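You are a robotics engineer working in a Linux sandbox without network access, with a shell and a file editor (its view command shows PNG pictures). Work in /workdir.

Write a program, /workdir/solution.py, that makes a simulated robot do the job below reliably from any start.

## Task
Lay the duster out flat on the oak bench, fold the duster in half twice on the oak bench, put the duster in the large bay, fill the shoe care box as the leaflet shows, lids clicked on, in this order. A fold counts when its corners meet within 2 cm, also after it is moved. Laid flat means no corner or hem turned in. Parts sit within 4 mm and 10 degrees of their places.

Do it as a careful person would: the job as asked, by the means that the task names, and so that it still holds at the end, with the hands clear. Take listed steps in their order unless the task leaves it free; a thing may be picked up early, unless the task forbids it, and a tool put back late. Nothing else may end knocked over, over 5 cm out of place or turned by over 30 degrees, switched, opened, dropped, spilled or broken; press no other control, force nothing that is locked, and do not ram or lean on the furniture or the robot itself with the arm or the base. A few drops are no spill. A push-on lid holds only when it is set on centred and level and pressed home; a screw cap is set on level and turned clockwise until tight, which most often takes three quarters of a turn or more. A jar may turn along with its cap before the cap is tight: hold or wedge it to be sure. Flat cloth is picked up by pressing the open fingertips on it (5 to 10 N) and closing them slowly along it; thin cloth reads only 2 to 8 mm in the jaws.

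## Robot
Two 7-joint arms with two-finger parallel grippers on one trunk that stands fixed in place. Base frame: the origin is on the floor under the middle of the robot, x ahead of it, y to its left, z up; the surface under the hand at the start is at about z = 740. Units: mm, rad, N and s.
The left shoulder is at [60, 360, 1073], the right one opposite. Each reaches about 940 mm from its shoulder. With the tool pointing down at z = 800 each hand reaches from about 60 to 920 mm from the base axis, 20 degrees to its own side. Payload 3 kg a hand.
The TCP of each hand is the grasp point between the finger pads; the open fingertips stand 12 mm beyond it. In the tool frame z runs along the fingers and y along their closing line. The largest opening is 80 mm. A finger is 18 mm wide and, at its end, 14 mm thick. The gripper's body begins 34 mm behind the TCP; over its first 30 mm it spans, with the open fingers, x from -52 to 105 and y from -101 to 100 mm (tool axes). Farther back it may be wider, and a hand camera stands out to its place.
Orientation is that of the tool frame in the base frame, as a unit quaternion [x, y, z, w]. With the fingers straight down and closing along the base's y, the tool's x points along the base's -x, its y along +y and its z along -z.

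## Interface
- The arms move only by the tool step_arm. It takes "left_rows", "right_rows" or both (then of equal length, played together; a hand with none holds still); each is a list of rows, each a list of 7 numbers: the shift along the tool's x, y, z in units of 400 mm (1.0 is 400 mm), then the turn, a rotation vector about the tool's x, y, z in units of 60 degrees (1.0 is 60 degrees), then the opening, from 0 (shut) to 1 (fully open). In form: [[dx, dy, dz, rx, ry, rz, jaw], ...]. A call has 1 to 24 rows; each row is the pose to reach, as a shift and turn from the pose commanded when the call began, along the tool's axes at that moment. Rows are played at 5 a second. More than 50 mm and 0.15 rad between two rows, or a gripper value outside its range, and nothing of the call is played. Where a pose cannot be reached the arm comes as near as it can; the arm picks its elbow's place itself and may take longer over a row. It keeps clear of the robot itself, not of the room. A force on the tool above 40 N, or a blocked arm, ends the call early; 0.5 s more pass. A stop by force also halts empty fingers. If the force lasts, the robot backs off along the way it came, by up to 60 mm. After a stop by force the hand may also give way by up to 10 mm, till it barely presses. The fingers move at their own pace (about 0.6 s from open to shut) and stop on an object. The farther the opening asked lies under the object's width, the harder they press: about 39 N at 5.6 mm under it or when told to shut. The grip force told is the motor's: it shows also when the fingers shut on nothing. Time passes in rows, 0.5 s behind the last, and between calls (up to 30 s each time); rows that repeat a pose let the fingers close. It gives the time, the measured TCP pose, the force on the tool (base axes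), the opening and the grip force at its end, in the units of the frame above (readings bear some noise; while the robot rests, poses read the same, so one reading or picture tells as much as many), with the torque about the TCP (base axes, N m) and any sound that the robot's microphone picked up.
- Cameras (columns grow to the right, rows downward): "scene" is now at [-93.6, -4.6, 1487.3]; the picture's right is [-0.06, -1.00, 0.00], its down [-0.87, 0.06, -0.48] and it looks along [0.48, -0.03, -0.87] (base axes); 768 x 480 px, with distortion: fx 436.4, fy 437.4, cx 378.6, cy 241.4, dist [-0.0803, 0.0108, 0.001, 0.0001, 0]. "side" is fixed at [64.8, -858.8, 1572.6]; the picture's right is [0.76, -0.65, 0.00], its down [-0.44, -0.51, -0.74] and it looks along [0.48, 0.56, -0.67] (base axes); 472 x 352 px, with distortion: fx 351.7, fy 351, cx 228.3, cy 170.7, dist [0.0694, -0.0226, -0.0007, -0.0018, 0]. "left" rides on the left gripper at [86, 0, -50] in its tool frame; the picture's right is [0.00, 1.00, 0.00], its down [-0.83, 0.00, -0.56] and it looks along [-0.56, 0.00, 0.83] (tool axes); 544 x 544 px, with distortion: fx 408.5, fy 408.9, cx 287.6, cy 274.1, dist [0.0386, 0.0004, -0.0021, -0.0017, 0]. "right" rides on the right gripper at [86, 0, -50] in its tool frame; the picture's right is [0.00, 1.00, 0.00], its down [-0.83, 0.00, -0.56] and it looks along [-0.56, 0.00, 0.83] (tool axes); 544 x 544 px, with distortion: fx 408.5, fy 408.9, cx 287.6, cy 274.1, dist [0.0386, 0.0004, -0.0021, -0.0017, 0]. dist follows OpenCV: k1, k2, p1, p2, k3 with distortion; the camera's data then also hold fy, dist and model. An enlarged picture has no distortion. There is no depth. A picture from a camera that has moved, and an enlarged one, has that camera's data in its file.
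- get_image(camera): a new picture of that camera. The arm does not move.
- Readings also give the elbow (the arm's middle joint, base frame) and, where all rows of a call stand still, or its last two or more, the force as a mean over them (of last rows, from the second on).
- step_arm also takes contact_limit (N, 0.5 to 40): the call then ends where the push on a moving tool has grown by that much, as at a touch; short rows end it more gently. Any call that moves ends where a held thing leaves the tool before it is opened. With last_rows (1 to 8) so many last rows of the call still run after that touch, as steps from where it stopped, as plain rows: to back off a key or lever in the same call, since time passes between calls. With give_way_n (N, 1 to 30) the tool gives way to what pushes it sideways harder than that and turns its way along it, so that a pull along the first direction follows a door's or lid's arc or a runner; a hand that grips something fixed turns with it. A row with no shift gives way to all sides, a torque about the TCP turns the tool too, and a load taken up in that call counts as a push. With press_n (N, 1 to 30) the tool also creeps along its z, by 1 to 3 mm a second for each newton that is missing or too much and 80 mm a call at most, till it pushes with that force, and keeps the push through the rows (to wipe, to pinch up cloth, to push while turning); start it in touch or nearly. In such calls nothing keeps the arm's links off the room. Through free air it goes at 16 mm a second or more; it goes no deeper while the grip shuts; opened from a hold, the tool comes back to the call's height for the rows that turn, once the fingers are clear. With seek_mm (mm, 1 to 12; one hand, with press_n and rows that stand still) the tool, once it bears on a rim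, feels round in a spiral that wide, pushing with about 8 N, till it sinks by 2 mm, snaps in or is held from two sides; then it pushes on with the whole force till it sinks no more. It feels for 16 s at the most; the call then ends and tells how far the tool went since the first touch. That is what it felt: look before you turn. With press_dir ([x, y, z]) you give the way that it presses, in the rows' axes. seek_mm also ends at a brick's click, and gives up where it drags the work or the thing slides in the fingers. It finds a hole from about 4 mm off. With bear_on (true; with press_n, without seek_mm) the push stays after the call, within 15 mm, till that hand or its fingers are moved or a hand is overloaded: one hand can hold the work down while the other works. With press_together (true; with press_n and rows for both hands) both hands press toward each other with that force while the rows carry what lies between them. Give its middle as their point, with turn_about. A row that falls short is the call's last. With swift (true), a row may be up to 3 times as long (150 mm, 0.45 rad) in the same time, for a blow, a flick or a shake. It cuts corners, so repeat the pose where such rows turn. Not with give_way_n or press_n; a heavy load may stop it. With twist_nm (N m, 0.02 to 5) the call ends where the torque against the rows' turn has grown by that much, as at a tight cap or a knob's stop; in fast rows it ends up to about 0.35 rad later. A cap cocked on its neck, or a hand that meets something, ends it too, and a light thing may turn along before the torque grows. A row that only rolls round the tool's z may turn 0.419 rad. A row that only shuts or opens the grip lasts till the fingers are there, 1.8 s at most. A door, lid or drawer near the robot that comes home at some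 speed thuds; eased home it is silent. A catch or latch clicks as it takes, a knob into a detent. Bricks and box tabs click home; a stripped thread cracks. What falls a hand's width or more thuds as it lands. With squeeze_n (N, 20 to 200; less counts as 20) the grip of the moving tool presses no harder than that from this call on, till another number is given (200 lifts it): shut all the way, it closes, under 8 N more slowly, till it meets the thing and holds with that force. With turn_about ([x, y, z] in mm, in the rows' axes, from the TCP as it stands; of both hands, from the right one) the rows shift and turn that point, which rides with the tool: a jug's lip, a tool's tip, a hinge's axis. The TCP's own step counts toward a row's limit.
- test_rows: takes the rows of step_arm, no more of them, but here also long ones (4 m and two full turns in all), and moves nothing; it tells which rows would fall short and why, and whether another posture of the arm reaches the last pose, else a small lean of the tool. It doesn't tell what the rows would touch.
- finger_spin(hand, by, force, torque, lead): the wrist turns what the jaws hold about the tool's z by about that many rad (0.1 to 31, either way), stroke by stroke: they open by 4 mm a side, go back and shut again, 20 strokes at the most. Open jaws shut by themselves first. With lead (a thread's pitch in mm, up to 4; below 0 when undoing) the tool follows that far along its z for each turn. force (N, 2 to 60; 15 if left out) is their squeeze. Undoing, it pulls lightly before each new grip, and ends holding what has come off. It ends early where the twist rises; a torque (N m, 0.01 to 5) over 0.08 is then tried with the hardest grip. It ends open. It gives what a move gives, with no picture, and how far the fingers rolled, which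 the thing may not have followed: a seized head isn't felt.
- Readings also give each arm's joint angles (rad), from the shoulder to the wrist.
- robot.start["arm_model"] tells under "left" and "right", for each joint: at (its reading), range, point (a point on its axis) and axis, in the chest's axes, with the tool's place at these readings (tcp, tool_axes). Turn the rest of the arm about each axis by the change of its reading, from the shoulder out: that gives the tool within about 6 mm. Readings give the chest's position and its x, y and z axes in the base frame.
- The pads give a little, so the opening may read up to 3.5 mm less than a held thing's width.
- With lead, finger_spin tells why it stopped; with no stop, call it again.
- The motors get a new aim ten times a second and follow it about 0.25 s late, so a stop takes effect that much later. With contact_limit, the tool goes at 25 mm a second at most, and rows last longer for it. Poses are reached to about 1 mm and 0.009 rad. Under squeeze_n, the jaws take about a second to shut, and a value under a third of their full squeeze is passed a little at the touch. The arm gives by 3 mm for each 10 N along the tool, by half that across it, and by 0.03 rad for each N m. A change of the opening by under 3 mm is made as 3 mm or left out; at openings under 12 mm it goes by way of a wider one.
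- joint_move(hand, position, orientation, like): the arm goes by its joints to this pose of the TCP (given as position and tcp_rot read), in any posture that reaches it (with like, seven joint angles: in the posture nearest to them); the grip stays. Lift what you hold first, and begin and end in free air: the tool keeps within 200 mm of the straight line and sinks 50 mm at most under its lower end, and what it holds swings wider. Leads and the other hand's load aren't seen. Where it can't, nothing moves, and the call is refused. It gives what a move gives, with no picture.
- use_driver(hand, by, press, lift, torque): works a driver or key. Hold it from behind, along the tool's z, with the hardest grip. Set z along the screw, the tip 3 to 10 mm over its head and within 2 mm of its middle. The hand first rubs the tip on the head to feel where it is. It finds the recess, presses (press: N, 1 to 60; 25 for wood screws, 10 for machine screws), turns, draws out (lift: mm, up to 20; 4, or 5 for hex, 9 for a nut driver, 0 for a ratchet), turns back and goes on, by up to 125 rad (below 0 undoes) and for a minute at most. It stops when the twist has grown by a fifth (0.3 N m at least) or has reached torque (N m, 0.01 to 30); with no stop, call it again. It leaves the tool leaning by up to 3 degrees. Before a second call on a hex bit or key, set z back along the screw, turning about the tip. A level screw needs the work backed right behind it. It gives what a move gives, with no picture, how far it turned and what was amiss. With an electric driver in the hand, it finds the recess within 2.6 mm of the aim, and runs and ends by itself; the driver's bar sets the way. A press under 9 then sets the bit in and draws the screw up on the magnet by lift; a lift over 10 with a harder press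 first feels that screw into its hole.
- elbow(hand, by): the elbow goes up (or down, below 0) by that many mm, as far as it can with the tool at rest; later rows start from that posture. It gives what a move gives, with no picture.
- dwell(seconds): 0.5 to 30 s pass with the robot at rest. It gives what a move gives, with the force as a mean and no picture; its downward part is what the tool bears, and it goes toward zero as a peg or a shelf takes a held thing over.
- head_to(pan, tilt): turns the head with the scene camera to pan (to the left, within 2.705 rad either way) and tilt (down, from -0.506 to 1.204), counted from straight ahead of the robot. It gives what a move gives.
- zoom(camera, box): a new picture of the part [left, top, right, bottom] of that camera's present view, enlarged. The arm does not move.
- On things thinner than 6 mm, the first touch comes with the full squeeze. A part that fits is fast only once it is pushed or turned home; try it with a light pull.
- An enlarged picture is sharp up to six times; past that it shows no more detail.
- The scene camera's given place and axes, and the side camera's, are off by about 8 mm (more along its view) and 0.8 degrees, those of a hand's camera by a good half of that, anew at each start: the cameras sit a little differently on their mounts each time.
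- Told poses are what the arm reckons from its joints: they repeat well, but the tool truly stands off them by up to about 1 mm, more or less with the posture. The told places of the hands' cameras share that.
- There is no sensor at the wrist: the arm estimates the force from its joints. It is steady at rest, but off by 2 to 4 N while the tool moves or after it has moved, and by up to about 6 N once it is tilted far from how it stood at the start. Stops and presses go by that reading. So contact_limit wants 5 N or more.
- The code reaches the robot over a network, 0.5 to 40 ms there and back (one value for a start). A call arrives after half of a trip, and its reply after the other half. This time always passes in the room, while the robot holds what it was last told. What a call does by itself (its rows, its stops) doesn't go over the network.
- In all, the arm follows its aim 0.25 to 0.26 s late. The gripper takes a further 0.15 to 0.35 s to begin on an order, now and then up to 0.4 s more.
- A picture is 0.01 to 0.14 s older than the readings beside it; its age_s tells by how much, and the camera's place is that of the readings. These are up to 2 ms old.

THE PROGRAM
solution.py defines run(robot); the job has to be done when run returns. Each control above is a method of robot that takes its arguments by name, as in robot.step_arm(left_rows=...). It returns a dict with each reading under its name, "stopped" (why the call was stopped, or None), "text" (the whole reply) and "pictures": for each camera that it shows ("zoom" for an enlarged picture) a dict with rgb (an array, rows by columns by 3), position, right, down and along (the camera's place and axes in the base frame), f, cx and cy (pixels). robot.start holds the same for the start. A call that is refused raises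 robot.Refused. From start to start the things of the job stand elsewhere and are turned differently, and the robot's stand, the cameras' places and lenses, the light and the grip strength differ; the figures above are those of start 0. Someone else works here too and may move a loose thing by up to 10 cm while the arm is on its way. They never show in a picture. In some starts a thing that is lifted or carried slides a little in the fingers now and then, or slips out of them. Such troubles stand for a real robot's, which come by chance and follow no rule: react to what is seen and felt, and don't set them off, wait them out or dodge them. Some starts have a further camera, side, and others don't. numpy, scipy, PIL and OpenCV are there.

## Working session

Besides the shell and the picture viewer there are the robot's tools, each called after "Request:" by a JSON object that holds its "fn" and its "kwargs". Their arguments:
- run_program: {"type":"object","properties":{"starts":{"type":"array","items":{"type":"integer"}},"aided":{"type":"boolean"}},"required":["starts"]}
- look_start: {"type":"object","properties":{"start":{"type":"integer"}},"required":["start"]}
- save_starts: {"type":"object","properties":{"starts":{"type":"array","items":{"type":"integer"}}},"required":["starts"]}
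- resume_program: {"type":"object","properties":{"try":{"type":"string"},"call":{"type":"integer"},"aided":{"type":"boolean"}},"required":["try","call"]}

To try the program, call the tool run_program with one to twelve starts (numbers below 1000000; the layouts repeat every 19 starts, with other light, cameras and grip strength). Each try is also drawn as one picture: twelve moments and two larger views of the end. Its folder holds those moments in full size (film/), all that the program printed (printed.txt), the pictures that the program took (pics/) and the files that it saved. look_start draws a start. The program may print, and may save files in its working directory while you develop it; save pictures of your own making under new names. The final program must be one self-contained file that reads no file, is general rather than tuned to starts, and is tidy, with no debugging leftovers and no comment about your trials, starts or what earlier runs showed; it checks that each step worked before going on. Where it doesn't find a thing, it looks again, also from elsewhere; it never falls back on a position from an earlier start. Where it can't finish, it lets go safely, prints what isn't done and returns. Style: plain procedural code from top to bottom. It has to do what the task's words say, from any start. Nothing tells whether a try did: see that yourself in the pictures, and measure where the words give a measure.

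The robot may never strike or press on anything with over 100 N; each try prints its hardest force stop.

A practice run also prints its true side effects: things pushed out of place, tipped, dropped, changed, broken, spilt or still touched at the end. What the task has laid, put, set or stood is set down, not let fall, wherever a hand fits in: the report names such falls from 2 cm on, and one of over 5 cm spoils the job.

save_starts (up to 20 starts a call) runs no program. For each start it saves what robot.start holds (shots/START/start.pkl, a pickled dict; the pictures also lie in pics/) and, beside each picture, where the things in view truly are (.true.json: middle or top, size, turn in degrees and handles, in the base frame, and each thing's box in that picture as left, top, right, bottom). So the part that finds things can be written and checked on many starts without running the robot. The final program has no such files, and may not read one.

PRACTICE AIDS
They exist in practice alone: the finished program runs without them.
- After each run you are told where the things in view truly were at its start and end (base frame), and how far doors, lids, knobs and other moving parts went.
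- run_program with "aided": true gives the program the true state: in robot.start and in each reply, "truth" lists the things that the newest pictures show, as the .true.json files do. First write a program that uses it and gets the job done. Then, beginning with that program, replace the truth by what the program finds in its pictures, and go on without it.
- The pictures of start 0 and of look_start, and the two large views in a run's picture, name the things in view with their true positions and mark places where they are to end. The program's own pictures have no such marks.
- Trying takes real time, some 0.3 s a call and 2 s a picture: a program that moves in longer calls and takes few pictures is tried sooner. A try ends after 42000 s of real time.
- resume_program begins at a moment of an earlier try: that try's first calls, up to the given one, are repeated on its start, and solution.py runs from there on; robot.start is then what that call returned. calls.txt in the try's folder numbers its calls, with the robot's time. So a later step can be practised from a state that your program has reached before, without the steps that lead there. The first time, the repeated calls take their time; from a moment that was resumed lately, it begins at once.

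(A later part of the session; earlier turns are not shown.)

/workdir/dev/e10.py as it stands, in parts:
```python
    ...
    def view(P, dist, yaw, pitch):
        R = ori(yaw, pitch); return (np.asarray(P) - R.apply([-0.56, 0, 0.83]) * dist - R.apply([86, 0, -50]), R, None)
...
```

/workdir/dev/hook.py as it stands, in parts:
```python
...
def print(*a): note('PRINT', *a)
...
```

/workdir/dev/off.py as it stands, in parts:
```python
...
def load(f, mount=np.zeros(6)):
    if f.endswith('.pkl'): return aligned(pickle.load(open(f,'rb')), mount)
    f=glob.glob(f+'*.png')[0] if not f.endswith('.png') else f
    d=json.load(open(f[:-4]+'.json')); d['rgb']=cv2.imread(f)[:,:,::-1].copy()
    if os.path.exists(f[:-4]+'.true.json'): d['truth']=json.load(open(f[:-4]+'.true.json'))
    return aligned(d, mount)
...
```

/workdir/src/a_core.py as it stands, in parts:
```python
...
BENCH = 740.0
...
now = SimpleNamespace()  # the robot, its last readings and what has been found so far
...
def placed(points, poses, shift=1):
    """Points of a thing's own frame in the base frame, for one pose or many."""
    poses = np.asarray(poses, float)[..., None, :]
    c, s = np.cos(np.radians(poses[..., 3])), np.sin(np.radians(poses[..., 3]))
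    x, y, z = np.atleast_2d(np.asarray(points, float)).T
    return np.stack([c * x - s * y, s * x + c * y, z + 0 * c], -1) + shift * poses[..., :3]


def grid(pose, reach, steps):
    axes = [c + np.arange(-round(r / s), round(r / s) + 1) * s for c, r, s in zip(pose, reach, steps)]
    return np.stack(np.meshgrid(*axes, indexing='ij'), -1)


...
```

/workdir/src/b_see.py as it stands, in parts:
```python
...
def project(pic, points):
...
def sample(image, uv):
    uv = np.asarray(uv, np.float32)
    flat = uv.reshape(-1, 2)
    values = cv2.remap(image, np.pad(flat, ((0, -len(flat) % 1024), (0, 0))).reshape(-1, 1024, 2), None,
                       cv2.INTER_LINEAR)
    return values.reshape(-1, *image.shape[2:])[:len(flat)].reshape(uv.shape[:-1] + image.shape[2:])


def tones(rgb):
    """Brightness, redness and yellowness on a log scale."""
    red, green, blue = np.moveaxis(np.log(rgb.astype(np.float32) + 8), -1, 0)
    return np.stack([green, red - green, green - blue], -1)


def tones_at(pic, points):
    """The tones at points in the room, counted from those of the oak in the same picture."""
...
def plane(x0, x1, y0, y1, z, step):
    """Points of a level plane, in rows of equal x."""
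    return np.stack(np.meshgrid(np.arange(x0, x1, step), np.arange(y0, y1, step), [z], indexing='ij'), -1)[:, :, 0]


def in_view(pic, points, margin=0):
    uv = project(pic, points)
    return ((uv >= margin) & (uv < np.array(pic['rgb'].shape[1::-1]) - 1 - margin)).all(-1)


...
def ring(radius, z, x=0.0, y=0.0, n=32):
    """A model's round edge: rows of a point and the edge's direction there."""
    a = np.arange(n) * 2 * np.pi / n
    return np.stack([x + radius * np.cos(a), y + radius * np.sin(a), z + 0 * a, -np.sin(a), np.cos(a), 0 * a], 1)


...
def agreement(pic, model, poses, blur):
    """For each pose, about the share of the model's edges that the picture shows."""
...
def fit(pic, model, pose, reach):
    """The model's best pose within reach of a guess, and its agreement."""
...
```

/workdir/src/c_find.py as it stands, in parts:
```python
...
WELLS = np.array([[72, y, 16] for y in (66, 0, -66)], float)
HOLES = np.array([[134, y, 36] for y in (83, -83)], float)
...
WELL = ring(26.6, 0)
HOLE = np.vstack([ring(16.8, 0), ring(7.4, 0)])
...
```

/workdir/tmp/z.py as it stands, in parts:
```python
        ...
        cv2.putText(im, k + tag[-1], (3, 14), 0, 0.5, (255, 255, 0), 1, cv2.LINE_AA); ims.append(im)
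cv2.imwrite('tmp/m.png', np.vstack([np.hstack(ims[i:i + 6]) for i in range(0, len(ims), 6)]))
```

```bash
cd /workdir; cat > tmp/f2.py <<'EOF'
import re, glob, sys, json, pickle, numpy as np
for r in sys.argv[1:]:
  for d in sorted(glob.glob('/workdir/runs/%s_start*' % r)):
    t = open(d + '/log.txt').read()
    c = re.findall(r'(\d+)\|\d+ corner (left|right) (\[[^]]*\]) true-est \[c(\d)(\[[^]]*\])', t)
    f = re.findall(r'(\d+)\|\d+ FOLD1 L(\[[^]]*\]) R(\[[^]]*\])', t)
    p = re.findall(r'pinched \[\[left,(\[[^]]*\]),[\d.]+\],\[right,(\[[^]]*\])', t)
    if not f: continue
    def C(n):
        k = pickle.load(open(glob.glob(d + '/my_%03d*.pkl' % int(n))[0], 'rb'))
        return np.array([x for x in k['truth'] if x['name'] == 'duster'][0]['own_corners'], float), k
    c0, _ = C(c[0][0]); cm, kl = C(c[2][0]); _, kr = C(c[3][0]); ce, _ = C(f[0][0])
    pl, pr = (np.array(json.loads(x)) for x in p[0])
    fl, fr = (np.array(json.loads(x[2])) for x in c[2:4])
    half = np.hypot(*(pl - pr)[:2]) / 2 + 1.5
    mid = (fl + fr) / 2; ac = (fl - fr) / np.linalg.norm(fl - fr); ah = np.array([ac[1], -ac[0], 0])
    el, er = mid + (half + 1) * ac - 25 * ah, mid + (1 - half) * ac - 25 * ah
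    s = lambda v: '(%3.0f,%3.0f)' % (v[0], v[1])
    print(d[-3:], 'pinch', s(c0[1] - pl), s(c0[2] - pr), 'drag', s(cm[0] - c0[0]), s(cm[3] - c0[3]), 'bottom moved', s(ce[0] - cm[0]), s(ce[3] - cm[3]), 'top-hand', s(ce[1] - el), s(ce[2] - er), 'ac %.1f' % np.degrees(np.arctan2(-ac[0], ac[1])), 'a', (json.loads(f[0][1])[1] + json.loads(f[0][2])[1]) / 2)
EOF
python3 tmp/f2.py 063 064
```

```text
380 pinch (-12, 12) (-11,-17) drag (-13,  0) (-21, -1) bottom moved (  9,  0) (  0, -1) top-hand ( 27, 10) ( 27,-13) ac -2.1 a 2.5
382 pinch (-12, 13) (-11,-17) drag (-14,  5) (-11,  3) bottom moved (  9, -1) (-10, -3) top-hand ( 27,  7) ( 16,-14) ac -0.3 a -1.0
383 pinch ( -8, 13) (-13,-18) drag (-15, -1) (-15, -3) bottom moved (  8,  0) (  1,  0) top-hand ( 29, 15) ( 28,-11) ac 2.6 a 3.0
384 pinch (-12, 15) (-10,-19) drag ( -9, -2) (-20, -5) bottom moved ( 10,  0) ( -5, -2) top-hand ( 27, 11) ( 19,-17) ac -3.0 a 0.5
385 pinch ( -8, 12) (-11,-18) drag (-13, -2) (-18, -4) bottom moved (  2,  0) (  3,  0) top-hand ( 27, 12) ( 39, -7) ac -0.4 a 5.5
386 pinch (-13, 13) ( -9,-17) drag (-14,  2) (-14,  3) bottom moved ( 11,  0) (-14, -1) top-hand ( 26, 12) ( 17,-17) ac -0.1 a 0.5
387 pinch (-12, 13) (-11,-17) drag (-18,  3) (-19,  0) bottom moved (  6, -2) (  0, -2) top-hand ( 28,  1) ( 26,-21) ac -0.0 a -7.0
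389 pinch (-11, 15) (-10,-18) drag (-19,  1) (-20, -2) bottom moved (  6, -3) (  2, -2) top-hand ( 30, -1) ( 26,-25) ac -1.4 a -8.0
391 pinch ( -8, 11) (-14,-17) drag (-17,  5) (-14,  1) bottom moved (  7, -2) (  1,  0) top-hand ( 26,  8) ( 27,-13) ac -0.3 a 2.0
392 pinch (-10, 14) (-11,-18) drag (-15,  6) ( -9,  4) bottom moved (  4,  0) (  4,  1) top-hand ( 26, 11) ( 37,-14) ac -0.9 a 0.0
395 pinch ( -9, 15) (-10,-19) drag (-17,  2) (-14,  0) bottom moved (  3, -1) (  2,  0) top-hand ( 27, 16) ( 41,-10) ac -0.5 a 4.5
399 pinch ( -8, 14) (-11,-20) drag (-19,  1) (-21, -2) bottom moved (  7,  2) (  1,  2) top-hand ( 26, 16) ( 30,-15) ac -0.6 a 2.5
400 pinch ( -8, 13) (-12,-17) drag (-14,  0) (-17, -4) bottom moved ( 12,  0) ( -2, -2) top-hand ( 27,  1) ( 25,-17) ac -0.2 a -0.5
402 pinch (-12, 14) ( -9,-16) drag (-17,  0) (-19, -5) bottom moved (  7, -1) (  0, -1) top-hand ( 28,  3) ( 28,-19) ac -1.1 a -5.0
404 pinch ( -9, 13) (-12,-19) drag (-18,  1) (-17, -1) bottom moved (  5, -3) (  1, -2) top-hand ( 29, -2) ( 26,-24) ac 0.5 a -7.0
405 pinch (-10, 15) (-11,-18) drag (-14,  1) (-14, -1) bottom moved (  6,  1) ( 12,  3) top-hand ( 25, 14) ( 40,-10) ac 0.7 a 1.0
406 pinch ( -8, 13) (-10,-18) drag (-15,  3) (-17, -1) bottom moved (  5, -2) (  1, -1) top-hand ( 27,  4) ( 27,-15) ac 0.1 a -1.5
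408 pinch (-12, 13) (-11,-17) drag (-11,  0) (-24, -2) bottom moved (  8, -5) ( -1, -6) top-hand ( 27,  2) ( 24,-22) ac -3.0 a -1.5
410 pinch (-10, 14) (-10,-20) drag (-15,  4) (-13,  3) bottom moved (  6,  0) (-14, -2) top-hand ( 27, 13) ( 15,-17) ac 0.3 a -0.5
411 pinch ( -8, 16) (-12,-19) drag (-13,  1) (-18, -1) bottom moved (  4,  2) (  5,  0) top-hand ( 26, 13) ( 35,-13) ac -0.6 a 2.5
414 pinch ( -7, 16) (-12,-17) drag (-13,  6) (-13,  4) bottom moved ( 12, -1) ( 11,  3) top-hand ( 28, 10) ( 38,-13) ac 1.0 a -1.0
```

```bash
cd /workdir; cat dev/off.py | head -30; cat > tmp/f3.py <<'EOF'
import sys, re, glob, pickle, numpy as np, cv2
sys.path.insert(0, 'dev')
from off import *
out = []
for a in sys.argv[1:]:
    d = glob.glob('runs/06[3-9]_start' + a)[0]
    t = open(d + '/log.txt').read()
    n = re.findall(r'(\d+)\|\d+ FOLD1', t)[0]
    k = pickle.load(open(glob.glob(d + '/my_%03ds.pkl' % int(n))[0], 'rb'))
    c = np.array([x for x in k['truth'] if x['name'] == 'duster'][0]['own_corners'], float)
    m = c.mean(0)
    pts = plane(m[0] - 175, m[0] + 35, m[1] - 175, m[1] + 175, 743, 0.6)
    uv = project(k, pts).astype(np.float32)
    im = cv2.remap(k['rgb'], uv[..., 0], uv[..., 1], cv2.INTER_CUBIC)
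    im = np.ascontiguousarray(im)
    cv2.putText(im, a, (5, 20), 0, 0.7, (0, 0, 0), 2)
    out.append(cv2.resize(im, (out[0].shape[1], out[0].shape[0])) if out else im)
rows = [np.hstack(out[i:i + 2]) for i in range(0, len(out), 2)]
cv2.imwrite('tmp/m.png', np.vstack(rows)[..., ::-1])
EOF
python3 tmp/f3.py 383 410 389 404 385 395; grep -n "^def " src/b_see.py
```

```text
import os, sys, glob, pickle, json, re, time
os.chdir('/workdir')
for _f in sorted(glob.glob('src/[a-e]_*.py')): exec(open(_f).read())
sys.path.insert(0,'dev'); from mont import mont
np.set_printoptions(precision=2, suppress=True, linewidth=200)
def note(*a, **k): pass
def load(f, mount=np.zeros(6)):
    if f.endswith('.pkl'): return aligned(pickle.load(open(f,'rb')), mount)
    f=glob.glob(f+'*.png')[0] if not f.endswith('.png') else f
    d=json.load(open(f[:-4]+'.json')); d['rgb']=cv2.imread(f)[:,:,::-1].copy()
    if os.path.exists(f[:-4]+'.true.json'): d['truth']=json.load(open(f[:-4]+'.true.json'))
    return aligned(d, mount)
def things(p,n): 
    t=p['truth']; t=t['things'] if isinstance(t,dict) else t
    return [x for x in t if x['name']==n]
def draw(pic, items, crop=None, k=2):
    im=cv2.resize(pic['rgb'][:,:,::-1],None,fx=k,fy=k,interpolation=cv2.INTER_CUBIC); al=[]
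    for model,pose in items:
        uv=(project(pic,placed(model[:,:3],pose))+.5)*k-.5; al.append(uv)
        for u,v in uv: cv2.circle(im,(int(round(u*8)),int(round(v*8))),9,(0,255,0),-1,cv2.LINE_AA,3)
    if crop:
        al=np.vstack(al); c=(al.min(0)+al.max(0))/2; s=int((al.max(0)-al.min(0)).max()+crop)
        im=cv2.getRectSubPix(im,(s,s),tuple(map(float,c)))
    return im
def radial(pic, pose, rs, blur=0.8):
    return np.array([np.sqrt(edge_strength(pic, ring(r,0,n=120), pose, blur)[0]).mean() for r in rs])
def peaks(xs, v): return [(round(float(xs[i]),2), round(float(v[i]),2)) for i in range(1,len(v)-1) if v[i]>v[i-1] and v[i]>=v[i+1] and v[i]>0.15]
NAME={'tin':'polish tin','lid':'polish lid','brush':'shining brush','dauber':'polish dauber'}
5:def aligned(pic, mount):
11:def picture(camera):
15:def close_up(centre, radius):
26:def views(centre, radius):
37:def project(pic, points):
49:def sample(image, uv):
57:def tones(rgb):
63:def tones_at(pic, points):
72:def plane(x0, x1, y0, y1, z, step):
77:def in_view(pic, points, margin=0):
82:def pixels_per_mm(pic, p):
86:def edge_field(pic, blur):
96:def ring(radius, z, x=0.0, y=0.0, n=32):
102:def stroke(p, q, n):
108:def frame(x0, x1, y0, y1, z, n):
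113:def edge_strength(pic, model, poses, blur):
123:def agreement(pic, model, poses, blur):
133:def fit(pic, model, pose, reach):
```

View /workdir/tmp/m.png

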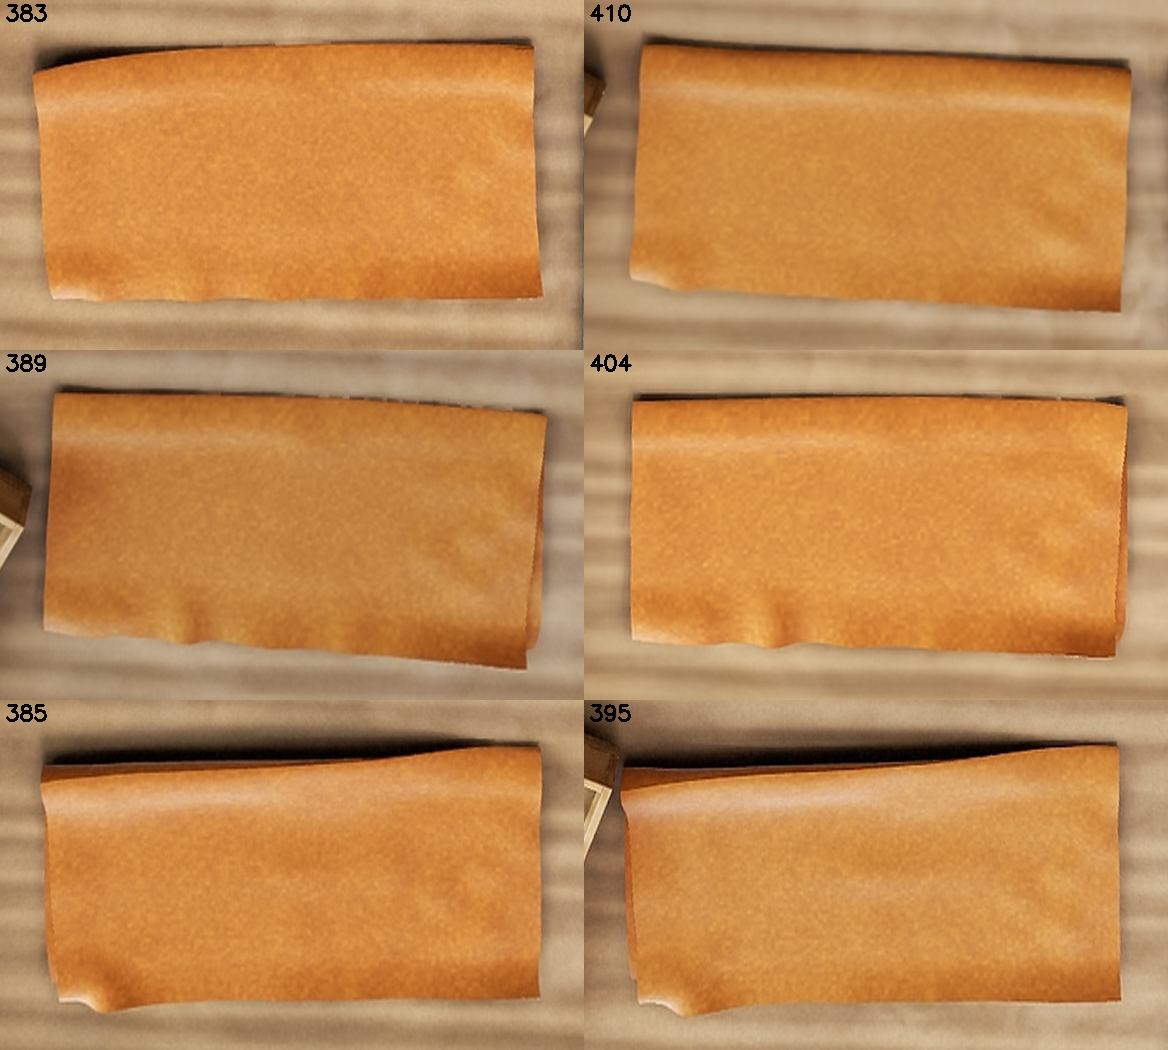

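```bash
cd /workdir; cat src/c_find.py
```

```text
# ---------------------------------------------------------------- the things

# The box in its own frame: x runs from the large bay to the trough, z counts from the bench.
WELLS = np.array([[72, y, 16] for y in (66, 0, -66)], float)
HOLES = np.array([[134, y, 36] for y in (83, -83)], float)
TROUGH = np.array([134, 0, 8], float)
BAY = np.array([-62, 0, 8], float)
TRAY_FLOOR = 5
BOX_RIM = frame(-160, 160, -105, 105, 36, 40)
WELL = ring(26.6, 0)
HOLE = np.vstack([ring(16.8, 0), ring(7.4, 0)])

# A part's pose is that of the middle of its top. The fingers open to 'jaw', reach 'depth' down from the top and
# shut on 'width'. 'carried' and 'seated' are the top's height over the bench on its way and in the box.
# A part looks the same after a turn by 'period'. A fallen dauber's pose is that of its head, facing from its stem.
PARTS = {
    'tin': SimpleNamespace(height=21, width=51, jaw=63, depth=10, carried=67, seated=29, period=0,
                           edges=np.vstack([ring(23.3, 0), ring(25.1, 0)])),
    'lid': SimpleNamespace(height=10, width=55, jaw=67, depth=8, carried=64, seated=31.5, period=0,
                           edges=np.vstack([ring(18.3, 0), ring(21, 0), ring(27.3, 0)])),
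    'brush': SimpleNamespace(height=37, width=38, jaw=52, depth=13, carried=83, seated=45, period=180, edges=np.vstack(
        [stroke((-53, y, -3), (53, y, -3), 20) for y in (-18.5, 18.5)]
        + [stroke((x, -13, -3), (x, 13, -3), 12) for x in (-59, 59)])),
    'dauber': SimpleNamespace(height=90, width=26, jaw=42, depth=22, carried=136, seated=98, period=0, edges=np.vstack(
        [ring(13.2, 0)] + [stroke((0, y, -2), (0, y, -10), 4) for y in (-13.3, 13.3)]
        + [stroke((0, y, -21), (0, y, -28), 4) for y in (-13.1, 13.1)]
        + [stroke((0, y, -44), (0, y, -60), 8) for y in (-6.8, 6.8)])),
    'fallen dauber': SimpleNamespace(height=26, width=26, jaw=42, depth=20, carried=72, period=360, edges=np.vstack(
        [stroke((8, y, -13), (-19, y, -14), 8) for y in (-13.4, 13.4)]
        + [stroke((-26, y, -15), (-77, y, -19), 12) for y in (-7.2, 7.2)]
        + [stroke((x, -6, -0.7), (x, 6, -0.7), 4) for x in (10, -9)])),
}


def from_box(points):
    """Points in the box's own frame."""
    return placed(np.reshape(points, (-1, 3)) - now.box[:3], [0, 0, 0, -now.box[3]]).reshape(np.shape(points))


def home(name):
    """The pose in the box that a part of a kind and a colour is to have."""
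    kind, colour = name
    place = TROUGH if kind == 'brush' else (now.holes if kind == 'dauber' else now.wells)[colour]
    return np.r_[placed(at(place, PARTS[kind].seated), now.box)[0], now.box[3] + 90]


def box_marks():
    """The round edges that the box shows as it is filled by now, each with its place in the box."""
    wells = {tuple(p[:2]): (WELL, p) for p in WELLS}
    for kind, colour in now.stowed:
        if kind in ('tin', 'lid'):
            p = now.wells[colour]
            wells[tuple(p[:2])] = (PARTS[kind].edges, at(p, PARTS[kind].seated))
    return list(wells.values()) + [(HOLE, p) for p in HOLES]


def box_edges():
    return np.vstack([model + [*p, 0, 0, 0] for model, p in box_marks()])


def floor_at(p):
    """How high above the bench a part at this place stands."""
    if (np.abs(from_box(p[:3]))[:2] < [160, 105]).all():
        return WELLS[0, 2]
    return TRAY_FLOOR * (cv2.pointPolygonTest(now.tray[:, :2].astype(np.float32), (float(p[0]), float(p[1])), False) > 0)


def at_height(pic, pose, z):
    """The pose at another height that looks the same from the camera."""
    return np.r_[pose[:3] + (pose[:3] - pic['at']) * (z - pose[2]) / (pose[2] - pic['at'][2]), pose[3]]


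def brush_likeness(pic, poses):
    """How much the picture shows a wooden back over black bristles at each pose."""
    back = tones_at(pic, placed(plane(-48, 49, -8, 9, 0, 16).reshape(-1, 3), poses))
    sides = frame(-50, 50, -13, 13, -29, 5)
    points = placed(sides[:, :3], poses)
    shown = np.maximum((placed(np.cross(sides[:, 3:], UP), poses, 0) * (pic['at'] - points)).sum(-1), 0) ** 2
    black = (shown * (tones_at(pic, points)[..., 0] < -1.2)).sum(-1) / (shown.sum(-1) + 1e-6)
    return black * ((back[..., 0] > -0.9) & (back[..., 1] > -0.08)).mean(-1)


def fallen_likeness(pic, poses):
    """How much the picture shows a black or cream head on a wooden stem at each pose."""
    head = tones_at(pic, placed(plane(-4, 7, -6, 7, -1, 4).reshape(-1, 3), poses))
    stem = tones_at(pic, placed(stroke((-24, 0, -8), (-76, 0, -12), 8)[:, :3], poses))
    return (head[..., 1] + 0.5 * head[..., 2] < -0.13).mean(-1) * (stem[..., 1] + 0.5 * stem[..., 2] > -0.05).mean(-1)


def spot(pic, kind, centre, reach, floor):
    """Likely poses of a kind of part that stands on a floor near a place, best first, with their agreement."""
    part, k = PARTS[kind], pixels_per_mm(pic, centre)
    step = 3.0 if part.period else 2.0
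    poses = grid([*centre[:2], BENCH + floor + part.height, 0], [reach, reach, 0, part.period / 2], [step, step, 1, 6])[:, :, 0]
    if kind == 'dauber':
        poses[..., 3] = np.degrees(np.arctan2(poses[..., 1] - pic['at'][1], poses[..., 0] - pic['at'][0]))
    scores = agreement(pic, part.edges[::2], poses, max(1.0, 0.45 * step * k))
    if part.period:
        likely = scores >= np.partition(scores.ravel(), -20000)[-20000]
        scores[likely] *= (brush_likeness if kind == 'brush' else fallen_likeness)(pic, poses[likely])
        scores[~likely] = 0
    best = np.argwhere(scores == ndimage.maximum_filter(scores, (5, 5, 5)))
    fits = [fit(pic, part.edges, poses[tuple(i)], (2, 2, 0, min(4, part.period)))
            for i in sorted(best, key=lambda i: -scores[tuple(i)])[:12] if scores[tuple(i)] >= 0.6 * scores.max()]
    found = []
    for pose, score in sorted(fits, key=lambda f: -f[1]):
        if kind == 'tin' and fit(pic, PARTS['lid'].edges, at_height(pic, pose, pose[2] - 11), (6, 6, 0, 0))[1] > score:
            continue
        if all(apart(pose, other) > 0.8 * part.width for other, _ in found):
            found.append((pose, score))
    return found


def spot_box(pic, centre, reach):
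    """The box's pose, from its three wells and two holes, and its agreement."""
    blur = max(1.0, pixels_per_mm(pic, centre))
    places = grid([*centre[:2], BENCH, 0], [reach, reach, 0, 0], [2, 2, 1, 1])[:, :, 0, 0]
    maps = [(agreement(pic, model[::len(model) // 32], places + [0, 0, p[2], 0], blur).astype(np.float32), p)
            for model, p in box_marks()]
    best = (-np.inf, None)
    for yaw in range(-180, 180, 2):
        total = 0
        for scores, p in maps:
            dx, dy, _ = placed(p - WELLS[1], [0, 0, 0, yaw])[0] / 2
            total = total + cv2.warpAffine(scores, np.float32([[1, 0, -dy], [0, 1, -dx]]), scores.shape[::-1])
        if total.max() > best[0]:
            best = (total.max(), np.r_[places.reshape(-1, 4)[total.argmax(), :3] - WELLS[1, 0] * unit(yaw), yaw])
    return fit(pic, box_edges(), best[1], (5, 5, 0, 2))


def find_box():
    """Notes anew where the box stands, unless that is where it stood."""
    for pic in views(now.box, 260):
        box, score = fit(pic, box_edges(), now.box, (4, 4, 0, 2))
        if score < 0.5:
            note_keep('b', pic)
            box, score = max((box, score), spot_box(pic, now.box, 220), key=lambda found: found[1])
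        if score < 0.55 or apart(box, now.box) > 2: note('box?', box - now.box, score)
        if score > 0.35:
            now.box = box if apart(box, now.box) > 3 or abs(box[3] - now.box[3]) > 1.5 else now.box
            return
    raise Stuck('the box is not in sight')


def shade(pic, pose, radius):
    """The tones of a round patch of a thing's top."""
    return np.median(tones_at(pic, placed(np.vstack([ring(radius, 0), ring(radius / 2, 0)])[:, :3], pose)), axis=0)


def colour_names(shades):
    """Names for two or three things of one kind, of which one is black, one cream and the third brown."""
    order = list(range(len(shades)))
    names = {order.pop(int(np.argmax([s[1] for s in shades]))): 'brown'} if len(shades) == 3 else {}
    names.update(zip(sorted(order, key=lambda i: shades[i][0]), ('black', 'cream')))
    return [names[i] for i in range(len(shades))]


def colour_of(pic, kind, pose):
    bright, red, yellow = shade(pic, pose, 0.3 * PARTS[kind].width)
    return 'brown' if kind == 'brush' or red + 0.5 * yellow > -0.13 else 'cream' if bright > 0.22 else 'black'


def largest_patch(mask):
    labels, count = ndimage.label(mask)
    return labels == 1 + np.bincount(labels.ravel(), minlength=count + 2)[1:].argmax()


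def find_tray():
    """Points along the rim of the green tray."""
    points = plane(300, 950, -50, 750, BENCH + 10, 2)
    bright, red, yellow = np.moveaxis(ndimage.median_filter(tones_at(now.view, points), (3, 3, 1)), -1, 0)
    green = largest_patch(ndimage.binary_opening((red < -0.15) & (yellow - red > 0.08) & (bright > -1.2)))
    if green.sum() < 4000:
        raise Stuck('the tray is not in sight')
    (x, y), (a, b), yaw = cv2.minAreaRect(points[green][:, :2].astype(np.float32))
    return placed(frame(2 - a / 2, a / 2 - 2, 2 - b / 2, b / 2 - 2, 12, 50)[:, :3], [x, y, BENCH, yaw])


def find_edge():
    """How far ahead the bench begins: where the oak ends on the way from the tray to the robot."""
    points = plane(120, now.tray[:, 0].mean(), -220, 160, BENCH, 2)
    bright, red, yellow = np.moveaxis(tones_at(now.view, points), -1, 0)
    oak = ((bright > -0.45) & (red > -0.1) & (yellow > -0.2)).mean(1)
    rise = np.convolve(oak, np.r_[np.ones(5), -np.ones(5)] / 5, 'valid')
    edges = np.flatnonzero((rise > 0.5) & (rise == ndimage.maximum_filter1d(rise, 11)))
    if not len(edges):
        raise Stuck("the bench's edge is not in sight")
    return points[edges[-1] + 5, 0, 0]


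def find_leaflet():
    """The front of the white leaflet's foot, half way along it."""
    points = plane(now.edge + 280, now.edge + 700, -560, 460, BENCH, 2)
    bright, red, yellow = np.moveaxis(ndimage.median_filter(tones_at(now.view, points), (3, 3, 1)), -1, 0)
    white = (bright > -0.7) & (red + yellow < -0.2) & (yellow - red < 0.04)
    white = largest_patch(ndimage.binary_opening(ndimage.binary_closing(white, iterations=2), iterations=3))
    columns = np.flatnonzero(white.sum(0) > 10)
    if len(columns) < 100:
        raise Stuck('the leaflet is not in sight')
    foot = points[white.argmax(0)[columns], columns]
    return np.array([np.percentile(foot[:, 0], 10) - 2, foot[:, 1].mean(), BENCH])


def solve_mount(pics, marks, seen, loose):
    """The camera's mount, and the marks' places (trusted to 'loose' mm), that best explain where they were seen."""
    def misses(x):
        moved = marks + x[6:].reshape(-1, 3)
        cameras = [aligned(pic, x[:6]) for pic in pics]
        errors = [(project(cameras[i], moved[j]) - uv) / pixels_per_mm(cameras[i], moved[j]) for i, j, uv in seen]
        return np.r_[np.ravel(errors) / 0.2, x[:3] / 8, x[3:6] / 0.015, (moved - marks).ravel() / np.tile([loose, loose, 0.3], len(marks))]

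    scale = np.r_[1, 1, 1, 0.003, 0.003, 0.003, np.ones(marks.size)]
    result = least_squares(misses, np.zeros(6 + marks.size), loss='soft_l1', x_scale=scale)
    note('mount', result.x[:3], np.degrees(result.x[3:6]) * 10, len(seen), 'err', 20 * np.abs(result.fun[:2 * len(seen)]).mean())
    return result.x[:6], marks + result.x[6:].reshape(-1, 3)


def sightings(pics, marks, models, reach):
    """(picture, mark, pixel) for each round mark that a picture shows near where it is expected."""
    seen = []
    for i, pic in enumerate(pics):
        for j, (mark, model) in enumerate(zip(marks, models)):
            if in_view(pic, model[:, :3] + mark).mean() > 0.8:
                pose, score = fit(pic, model, np.r_[mark, 0], (reach, reach, 0, 0))
                if score > 0.5:
                    seen.append((i, j, project(pic, pose[:3])))
    return seen


def calibrate(hand, pics, marks, models):
    """Sets a hand camera's mount from its views of round marks, and gives the marks' true places."""
    shifts = grid([0, 0, 0, 0], [50, 50, 0, 0], [2, 2, 1, 1]).reshape(-1, 4)
    whole = np.vstack([model[::2] + [*mark, 0, 0, 0] for mark, model in zip(marks, models)])
    marks = marks + shifts[agreement(pics[0], whole, shifts, 2.0).argmax(), :3]
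    for reach in (16, 2):
        seen = sightings([aligned(pic, now.mount[hand]) for pic in pics], marks, models, reach)
        if len({i for i, _, _ in seen}) < 3 or len(seen) < 10:
            raise Stuck('the %s camera does not show enough to be calibrated' % hand)
        now.mount[hand], marks = solve_mount(pics, marks, seen, 10)
    return marks


def find_parts(pic, kind, count, centre):
    found = spot(pic, kind, centre, 190, TRAY_FLOOR)
    note('spot', kind, [int(100 * s) for _, s in found[:count + 1]])
    if len(found) < count or found[count - 1][1] < 0.35:
        raise Stuck('not every %s is in sight' % kind)
    return [pose for pose, _ in found[:count]]


def look_at_bench():
    """Notes anew where the tray, the leaflet and the box stand."""
    now.view = picture('scene')
    now.tray, now.leaflet = find_tray(), find_leaflet()
    find_box()


def find_part(name):
    """Looks all round the place where a part was last; a dauber may be found standing or fallen."""
    colour, last = name[1], now.parts.pop(name)
    kinds = ('dauber', 'fallen dauber') if 'dauber' in name[0] else name[:1]
    for pic in views(last, 210):
        found = [(score, kind, pose) for kind in kinds for pose, score in spot(pic, kind, last, 150, floor_at(last))
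                 if score > (0.3 if kind == 'fallen dauber' else 0.47) and colour_of(pic, kind, pose) == colour]
        note('search', name, last, found, [truth(kind, pose) for _, kind, pose in found[:1]])
        note_keep('p', dict(pic, last=last, colour=colour))
        if found:
            _, kind, pose = max(found, key=lambda one: one[0])
            now.parts[kind, colour] = at_height(pic, pose, BENCH + floor_at(pose) + PARTS[kind].height)
            return
    raise Stuck('the %s %s is not in sight' % name[::-1])


def look_around():
    """Notes anew where everything stands that someone may have moved."""
    park(*HANDS)
    look_at_bench()
    pic = close_up(now.tray.mean(0), 200)
    for name, pose in list(now.parts.items()):
        pose, score = fit(pic, PARTS[name[0]].edges, pose, (2, 2, 0, 0))
        if score < 0.47 or colour_of(pic, name[0], pose) != name[1]:
            note('doubt', name, score, shade(pic, pose, 10))
            find_part(name)


def survey(pan, tilt):
    """Calibrates the three cameras on the tins, the lids and the box, and notes where everything stands."""
    park(*HANDS)
    now.reading = now.robot.head_to(pan=pan, tilt=tilt)
    now.view = picture('scene')
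    centre = find_tray().mean(0)
    views = [close_up(centre, 200), close_up([600, -370], 300)]
    rounds = find_parts(views[0], 'tin', 3, centre) + find_parts(views[0], 'lid', 3, centre)
    box, score = spot_box(views[1], [650, -370, BENCH], 260)
    note('box', box, score)
    if score < 0.35:
        raise Stuck('the box is not in sight')
    marks = {'left': np.array(rounds)[:, :3], 'right': placed(np.vstack([WELLS, HOLES]), box)}
    models = {'left': [PARTS['tin'].edges] * 3 + [PARTS['lid'].edges] * 3, 'right': [WELL] * 3 + [HOLE] * 2}
    rough = np.vstack([marks[hand] for hand in HANDS])

    # Turning each hand about its own upright axis, at two heights, shows where that axis lies in its pictures.
    pics = {hand: [] for hand in HANDS}
    for height, heading in ((270, 0), (270, -75), (145, -75), (145, 0), (145, 75), (270, 75)):
        over = {'left': marks['left'].mean(0), 'right': marks['right'][1]}
        travel({hand: [(at(over[hand], BENCH + height), facing(heading), 80)] for hand in HANDS})
        for hand in HANDS:
            pics[hand].append(picture(hand))
    for hand in HANDS:
        marks[hand] = calibrate(hand, pics[hand], marks[hand], models[hand])
    park(*HANDS)
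    seen = [(int(j >= 6), j, project(views[int(j >= 6)], mark)) for j, mark in enumerate(rough)]
    seen[6:] = [(1, 6 + j, uv) for _, j, uv in sightings(views[1:], rough[6:], models['right'], 2)]
    now.mount['scene'], _ = solve_mount(views, np.vstack([marks[hand] for hand in HANDS]), seen, 0.7)

    now.view = picture('scene')
    now.tray = find_tray()
    now.edge = find_edge()
    now.leaflet = find_leaflet()
    now.duster = np.array([now.edge + 200, now.leaflet[1], BENCH])
    shades = {hand: [] for hand in HANDS}
    for hand in HANDS:
        for j, mark in enumerate(marks[hand]):
            looks = [aligned(pic, now.mount[hand]) for pic in pics[hand][:2] + pics[hand][-1:]]
            shades[hand].append(min((shade(pic, np.r_[mark, 0], 14) for pic in looks if in_view(pic, mark, 30)),
                                    key=lambda s: s[0]))
    yaw = bearing(marks['right'][3] - marks['right'][4]) - 90
    now.box = np.r_[at(marks['right'].mean(0) - placed(np.vstack([WELLS, HOLES]), [0, 0, 0, yaw]).mean(0), BENCH), yaw]
    now.wells = dict(zip(colour_names(shades['right'][:3]), WELLS))
    now.holes = dict(zip(colour_names(shades['right'][3:]), HOLES))
    now.parts = {}
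    for kind, some in (('tin', slice(0, 3)), ('lid', slice(3, 6))):
        for colour, mark in zip(colour_names(shades['left'][some]), marks['left'][some]):
            now.parts[kind, colour] = np.r_[mark, 0]
    view = close_up(now.tray.mean(0), 200)
    now.parts['brush', 'brown'] = find_parts(view, 'brush', 1, now.tray.mean(0))[0]
    daubers = find_parts(view, 'dauber', 2, now.tray.mean(0))
    for colour, pose in zip(colour_names([shade(view, pose, 9) for pose in daubers]), daubers):
        now.parts['dauber', colour] = pose
    note('found', now.box, list(now.wells), list(now.holes), {k: v.round(1).tolist() for k, v in now.parts.items()})
```

```bash
cd /workdir; cat src/b_see.py; head -24 runs/064_start403/log.txt | cut -c1-170; sed -n 84,100p runs/064_start411/calls.txt | cut -c1-150; grep -E "^(8[0-9]|9[0-9])\|" runs/064_start411/log.txt | cut -c1-130; ls runs/063_start381/pics runs/064_start403/pics | head -40 | tr '\n' ' '
```

```text
# ---------------------------------------------------------------- pictures and edge models

def aligned(pic, mount):
    """A picture with its camera's place corrected by a shift and a turn along the camera's own axes."""
    axes = np.array([pic['right'], pic['down'], pic['along']], float).T
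    return dict(pic, at=pic['position'] + axes @ mount[:3], axes=axes @ Rot.from_rotvec(mount[3:]).as_matrix())


def picture(camera):
    return aligned(now.robot.get_image(camera=camera)['pictures'][camera], now.mount[camera])


def close_up(centre, radius):
    """The head camera's enlarged view of a round patch of the bench."""
    height, width = now.view['rgb'].shape[:2]
    uv = project(now.view, np.vstack([ring(radius, BENCH + z, *centre[:2])[:, :3] for z in (0, 60)]))
    size = np.array([width, height])
    half = size * min(0.5, (np.ptp(uv, axis=0) / size).max() / 2)
    middle = np.clip((uv.min(0) + uv.max(0)) / 2, half, size - half)
    reply = now.robot.zoom(camera='scene', box=np.r_[middle - half, middle + half].tolist())
    return aligned(reply['pictures']['zoom'], now.mount['scene'])


def views(centre, radius):
    """Pictures of a patch of the bench: from the head, again with the free hands aside, then from one of them."""
    yield close_up(centre, radius)
    free = [hand for hand in HANDS if now.jaw[hand] > 0]
    park(*free)
    yield close_up(centre, 1.4 * radius)
    hand = min(free, key=lambda hand: apart(SHOULDER[hand], centre))
    travel({hand: [(at(centre, BENCH + 330), facing(0, -25), None)]})
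    yield picture(hand)


def project(pic, points):
    c = (np.asarray(points) - pic['at']) @ pic['axes']
    depth = np.maximum(c[..., 2], 1.0)
    x, y = np.clip(c[..., 0] / depth, -1.5, 1.5), np.clip(c[..., 1] / depth, -1.5, 1.5)
    if 'dist' in pic:
        k1, k2, p1, p2, k3 = pic['dist']
        r2 = x * x + y * y
        k = 1 + r2 * (k1 + r2 * (k2 + r2 * k3))
        x, y = x * k + 2 * p1 * x * y + p2 * (r2 + 2 * x * x), y * k + p1 * (r2 + 2 * y * y) + 2 * p2 * x * y
    return np.stack([pic['f'] * x + pic['cx'], pic.get('fy', pic['f']) * y + pic['cy']], -1)


def sample(image, uv):
    uv = np.asarray(uv, np.float32)
    flat = uv.reshape(-1, 2)
    values = cv2.remap(image, np.pad(flat, ((0, -len(flat) % 1024), (0, 0))).reshape(-1, 1024, 2), None,
                       cv2.INTER_LINEAR)
    return values.reshape(-1, *image.shape[2:])[:len(flat)].reshape(uv.shape[:-1] + image.shape[2:])


def tones(rgb):
    """Brightness, redness and yellowness on a log scale."""
    red, green, blue = np.moveaxis(np.log(rgb.astype(np.float32) + 8), -1, 0)
    return np.stack([green, red - green, green - blue], -1)


def tones_at(pic, points):
    """The tones at points in the room, counted from those of the oak in the same picture."""
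    if 'oak' not in pic:
        t = tones(pic['rgb'][::3, ::3]).reshape(-1, 3)
        oak = ((t > [4.2, 0.02, 0.08]) & (t < [5.5, 0.36, 0.42])).all(1)
        pic['oak'] = np.median(t[oak] if oak.any() else t, axis=0)
    return tones(sample(pic['rgb'], project(pic, points))) - pic['oak']


def plane(x0, x1, y0, y1, z, step):
    """Points of a level plane, in rows of equal x."""
    return np.stack(np.meshgrid(np.arange(x0, x1, step), np.arange(y0, y1, step), [z], indexing='ij'), -1)[:, :, 0]


def in_view(pic, points, margin=0):
    uv = project(pic, points)
    return ((uv >= margin) & (uv < np.array(pic['rgb'].shape[1::-1]) - 1 - margin)).all(-1)


def pixels_per_mm(pic, p):
    return pic['f'] / np.linalg.norm(np.asarray(p)[:3] - pic['at'])


def edge_field(pic, blur):
    """Squared colour gradients of a picture: their mean over all directions, and how they vary with it."""
    blur = round(blur, 1)
    if blur not in pic:
        image = cv2.GaussianBlur(np.log(pic['rgb'].astype(np.float32) + 25), (0, 0), blur)
        gx, gy = (cv2.Sobel(image, -1, i, 1 - i, ksize=1) * blur for i in (1, 0))
        pic[blur] = np.dstack([v.mean(2) / 2 for v in (gx * gx + gy * gy, gx * gx - gy * gy, 2 * gx * gy)])
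    return pic[blur]


def ring(radius, z, x=0.0, y=0.0, n=32):
    """A model's round edge: rows of a point and the edge's direction there."""
    a = np.arange(n) * 2 * np.pi / n
    return np.stack([x + radius * np.cos(a), y + radius * np.sin(a), z + 0 * a, -np.sin(a), np.cos(a), 0 * a], 1)


def stroke(p, q, n):
    """A model's straight edge."""
    p, way = np.array(p, float), np.subtract(q, p)
    return np.array([[*(p + way * (i + 0.5) / n), *(way / np.linalg.norm(way))] for i in range(n)])


def frame(x0, x1, y0, y1, z, n):
    corners = [(x0, y0, z), (x1, y0, z), (x1, y1, z), (x0, y1, z)]
    return np.vstack([stroke(corners[i - 1], corners[i], n) for i in range(4)])


def edge_strength(pic, model, poses, blur):
    """The picture's gradient across and along the model's edges, at each point and for each pose."""
    points = placed(model[:, :3], poses)
    uv = project(pic, points)
    tu, tv = np.moveaxis(project(pic, points + placed(model[:, 3:], poses, 0)) - uv, -1, 0)
    mean, straight, slanted = np.moveaxis(sample(edge_field(pic, blur), uv), -1, 0)
    along = (straight * (tu * tu - tv * tv) + 2 * slanted * tu * tv) / (tu * tu + tv * tv + 1e-9)
    return np.sqrt(np.maximum(mean - along, 0)), np.sqrt(np.maximum(mean + along, 0))


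def agreement(pic, model, poses, blur):
    """For each pose, about the share of the model's edges that the picture shows."""
    flat = np.reshape(poses, (-1, 4))
    scores = []
    for some in np.array_split(flat, len(flat) * len(model) // 100000 + 1):
        across, along = edge_strength(pic, model, some, blur)
        scores.append(((across - along) / (across + along + 0.03)).mean(-1))
    return np.concatenate(scores).reshape(np.shape(poses)[:-1])


def fit(pic, model, pose, reach):
    """The model's best pose within reach of a guess, and its agreement."""
    k = pixels_per_mm(pic, pose)
    steps = np.array([1, 1, 1.5, 57 / np.hypot(model[:, 0], model[:, 1]).max()]) * max(1.0, 1 / k)
    poses = grid(pose, reach, steps).reshape(-1, 4)
    pose = poses[agreement(pic, model, poses, max(1.0, 0.6 * k)).argmax()]
    for _ in range(4):
        poses = grid(pose, steps * np.sign(reach), steps / 2).reshape(-1, 4)
        pose = poses[np.sqrt(edge_strength(pic, model, poses, max(1.0, 0.3 * k))[0]).mean(-1).argmax()]
        steps = steps / 2
    return pose, float(agreement(pic, model, pose, max(1.0, 0.4 * k)))
0|0 clock 64311.4
5|3 spot tin [81,80,63]
5|3 spot lid [77,77,77]
5|3 box [591.4,-345.4,740.0,-7.5] 0.74
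23|19 mount [-2.5,2.6,-8.0] [2.4,-2.5,-1.2] 31 err 32.6
23|19 mount [-2.4,2.3,-7.6] [1.9,-2.1,-3.2] 32 err 21.3
23|19 survey the right camera does not show enough to be calibrated
25|29 untwisted left [-0.06,-0.27,0.01,2.3,0.01,1.1,-0.05]
29|30 spot tin [82,81,64]
29|30 spot lid [78,78,76]
29|30 box [590.0,-344.4,740.0,-7.6] 0.73
47|47 mount [-1.8,2.4,-5.9] [3.6,-4.3,0.54] 31 err 27.2
47|47 mount [-1.8,1.7,-7.6] [1.5,-4.6,1.1] 32 err 13.6
47|47 survey the right camera does not show enough to be calibrated
49|56 untwisted left [-0.07,-0.27,0.02,2.3,0.01,1.1,-0.05]
50|59 untwisted right [-0.03,-0.27,-0.02,2.3,-0.01,1.1,-0.04]
54|60 spot tin [81,79,65]
54|60 spot lid [78,77,77]
54|60 box [592.6,-345.8,740.0,-7.5] 0.74
72|76 mount [-3.1,2.5,-3.6] [4.5,-2.0,-1.0] 31 err 34.3
72|76 mount [-2.3,1.3,-5.3] [1.2,-3.8,-1.00] 32 err 22.7
72|76 survey the right camera does not show enough to be calibrated
72|76 PRINT Stopped the right camera does not show enough to be calibrated
72|76 END real 370.5
84 128.6 s joint_move
85 128.6 s get_image
86 128.8 s zoom
87 128.9 s zoom
88 132.5 s step_arm
89 133.4 s step_arm
90 134.7 s step_arm
91 136.0 s step_arm
92 136.0 s get_image
93 137.2 s step_arm
94 139.2 s step_arm
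95 139.2 s get_image
96 139.9 s step_arm
97 140.6 s step_arm
98 145.4 s step_arm
99 145.4 s get_image
100 150.4 s step_arm
80|119 slide from 754.7 2.9 -90.0
84|129 untwisted right [-0.02,-0.27,-0.03,2.3,-0.01,1.1,-0.04]
87|129 FOLD1 L[3,7,12] R[2,-5,0][741,741] [[296,148,304,148],7,0]
87|129 M 11 6 true-est 0.77
90|135   TEXT stopped in row 5 (right hand): the force on the tool passed its limit at 40 N (the readings are from after the stop)
90|135 pressing [[755.7,1.7],[757.0,0.40]]
91|136   TEXT the right forearm leant on something, up to 6 N / stopped in row 2 (right hand): the force on the tool passed its li
92|136 closed1 [T[-129,-20,13],3[-128,-26,1],2[128,-22,1],B[127,-28,2]]
93|137   TEXT the right forearm leant on something, up to 7 N
94|139   TEXT the right forearm leant on something, up to 10 N
95|139 closed2 [T[-111,-30,13],3[-111,-36,1],2[120,-22,1],B[116,-29,2]]
95|139 pinched [[left,[429.3,-70.4,767.9],3.1],[right,[429.0,-171.9,767.6],3.7]]
96|140   TEXT stopped in row 1 (left hand): the arm was blocked (arm near the other arm); the commanded pose is now the measured o
99|145 hang [T[-7,-18,45],3[6,-29,41],2[12,-18,36],B[34,-35,55]]
99|145 [3.0,3.7]
runs/063_start381/pics: 000_left.json 000_left.png 000_right.json 000_right.png 000_scene.json 000_scene.png 000_side.json 000_side.png 003_scene.json 003_scene.png 006_scene.json 006_scene.png 009_scene.json 009_scene.png  runs/064_start403/pics: 000_left.json 000_left.png 000_right.json 000_right.png 000_scene.json 000_scene.png 000_side.json 000_side.png 003_scene.json 003_scene.png 004_zoom.json 004_zoom.png 005_zoom.json 005_zoom.png 008_left.json 008_left.png 009_right.json 009_right.png 011_left.json 011_left.png 012_right.json 012_right.png 014_left.json 
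```

```bash
cd /workdir; python3 - <<'EOF'
import cv2, numpy as np
a = cv2.imread('runs/063_start381/pics/003_scene.png'); b = cv2.imread('runs/064_start403/pics/009_right.png'); c = cv2.imread('runs/064_start403/pics/015_right.png')
cv2.imwrite('tmp/m.png', np.hstack([a, cv2.resize(b, (480, 480)), cv2.resize(c, (480, 480))]))
EOF
python3 - <<'EOF'
import sys; sys.path.insert(0, '/workdir/dev')
from off import *
now.view = load('runs/063_start381/pics/003_scene.png')
pts = plane(300, 950, -50, 750, BENCH + 10, 2)
t = tones_at(now.view, pts); print('oak', now.view['oak'])
for p in ([600,240,745],[700,120,745],[700,230,745],[740,180,745],[500,0,740],[600,400,740]): print(p, np.median(tones_at(now.view, ring(6, p[2], p[0], p[1])[:, :3]), 0))
t = tones(now.view['rgb'][::3, ::3]).reshape(-1, 3); print(((t > [4.2, 0.02, 0.08]) & (t < [5.5, 0.36, 0.42])).all(1).mean(), np.median(tones(sample(now.view['rgb'], project(now.view, ring(30, 740, 750, -100)[:, :3]))), 0))
# 403
pics = [load(f) for f in sorted(glob.glob('runs/064_start403/pics/*_right.png'))[1:7]]
box = np.array([591.4,-345.4,740.0,-7.5]); marks = placed(np.vstack([WELLS, HOLES]), box); models = [WELL] * 3 + [HOLE] * 2
shifts = grid([0, 0, 0, 0], [50, 50, 0, 0], [2, 2, 1, 1]).reshape(-1, 4)
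whole = np.vstack([model[::2] + [*mark, 0, 0, 0] for mark, model in zip(marks, models)])
sc = agreement(pics[0], whole, shifts, 2.0); print(shifts[sc.argmax()], sc.max())
marks = marks + shifts[sc.argmax(), :3]
for i, pic in enumerate(pics):
    print(i, [(round(fit(pic, m, np.r_[k, 0], (16, 16, 0, 0))[1], 2) if in_view(pic, m[:, :3] + k).mean() > 0.8 else '-') for k, m in zip(marks, models)])
EOF
```

```text
oak [5.05 0.2  0.2 ]
[600, 240, 745] [ 0.15 -0.13 -0.05]
[700, 120, 745] [-0.13 -0.03 -0.01]
[700, 230, 745] [-0.12 -0.14  0.01]
[740, 180, 745] [-2.56  0.22  0.02]
[500, 0, 740] [0.08 0.04 0.07]
[600, 400, 740] [0.03 0.07 0.12]
0.407421875 [4.97 0.28 0.32]
[ 4 -2  0  0] 0.3746325767585673
0 [0.44, 0.42, 0.37, 0.73, 0.77]
1 [0.44, 0.38, 0.36, 0.62, 0.75]
2 [0.35, 0.32, 0.29, '-', 0.47]
3 [0.34, 0.3, 0.29, 0.54, 0.51]
4 [0.36, 0.33, '-', 0.52, '-']
5 [0.41, 0.38, '-', 0.65, '-']
```

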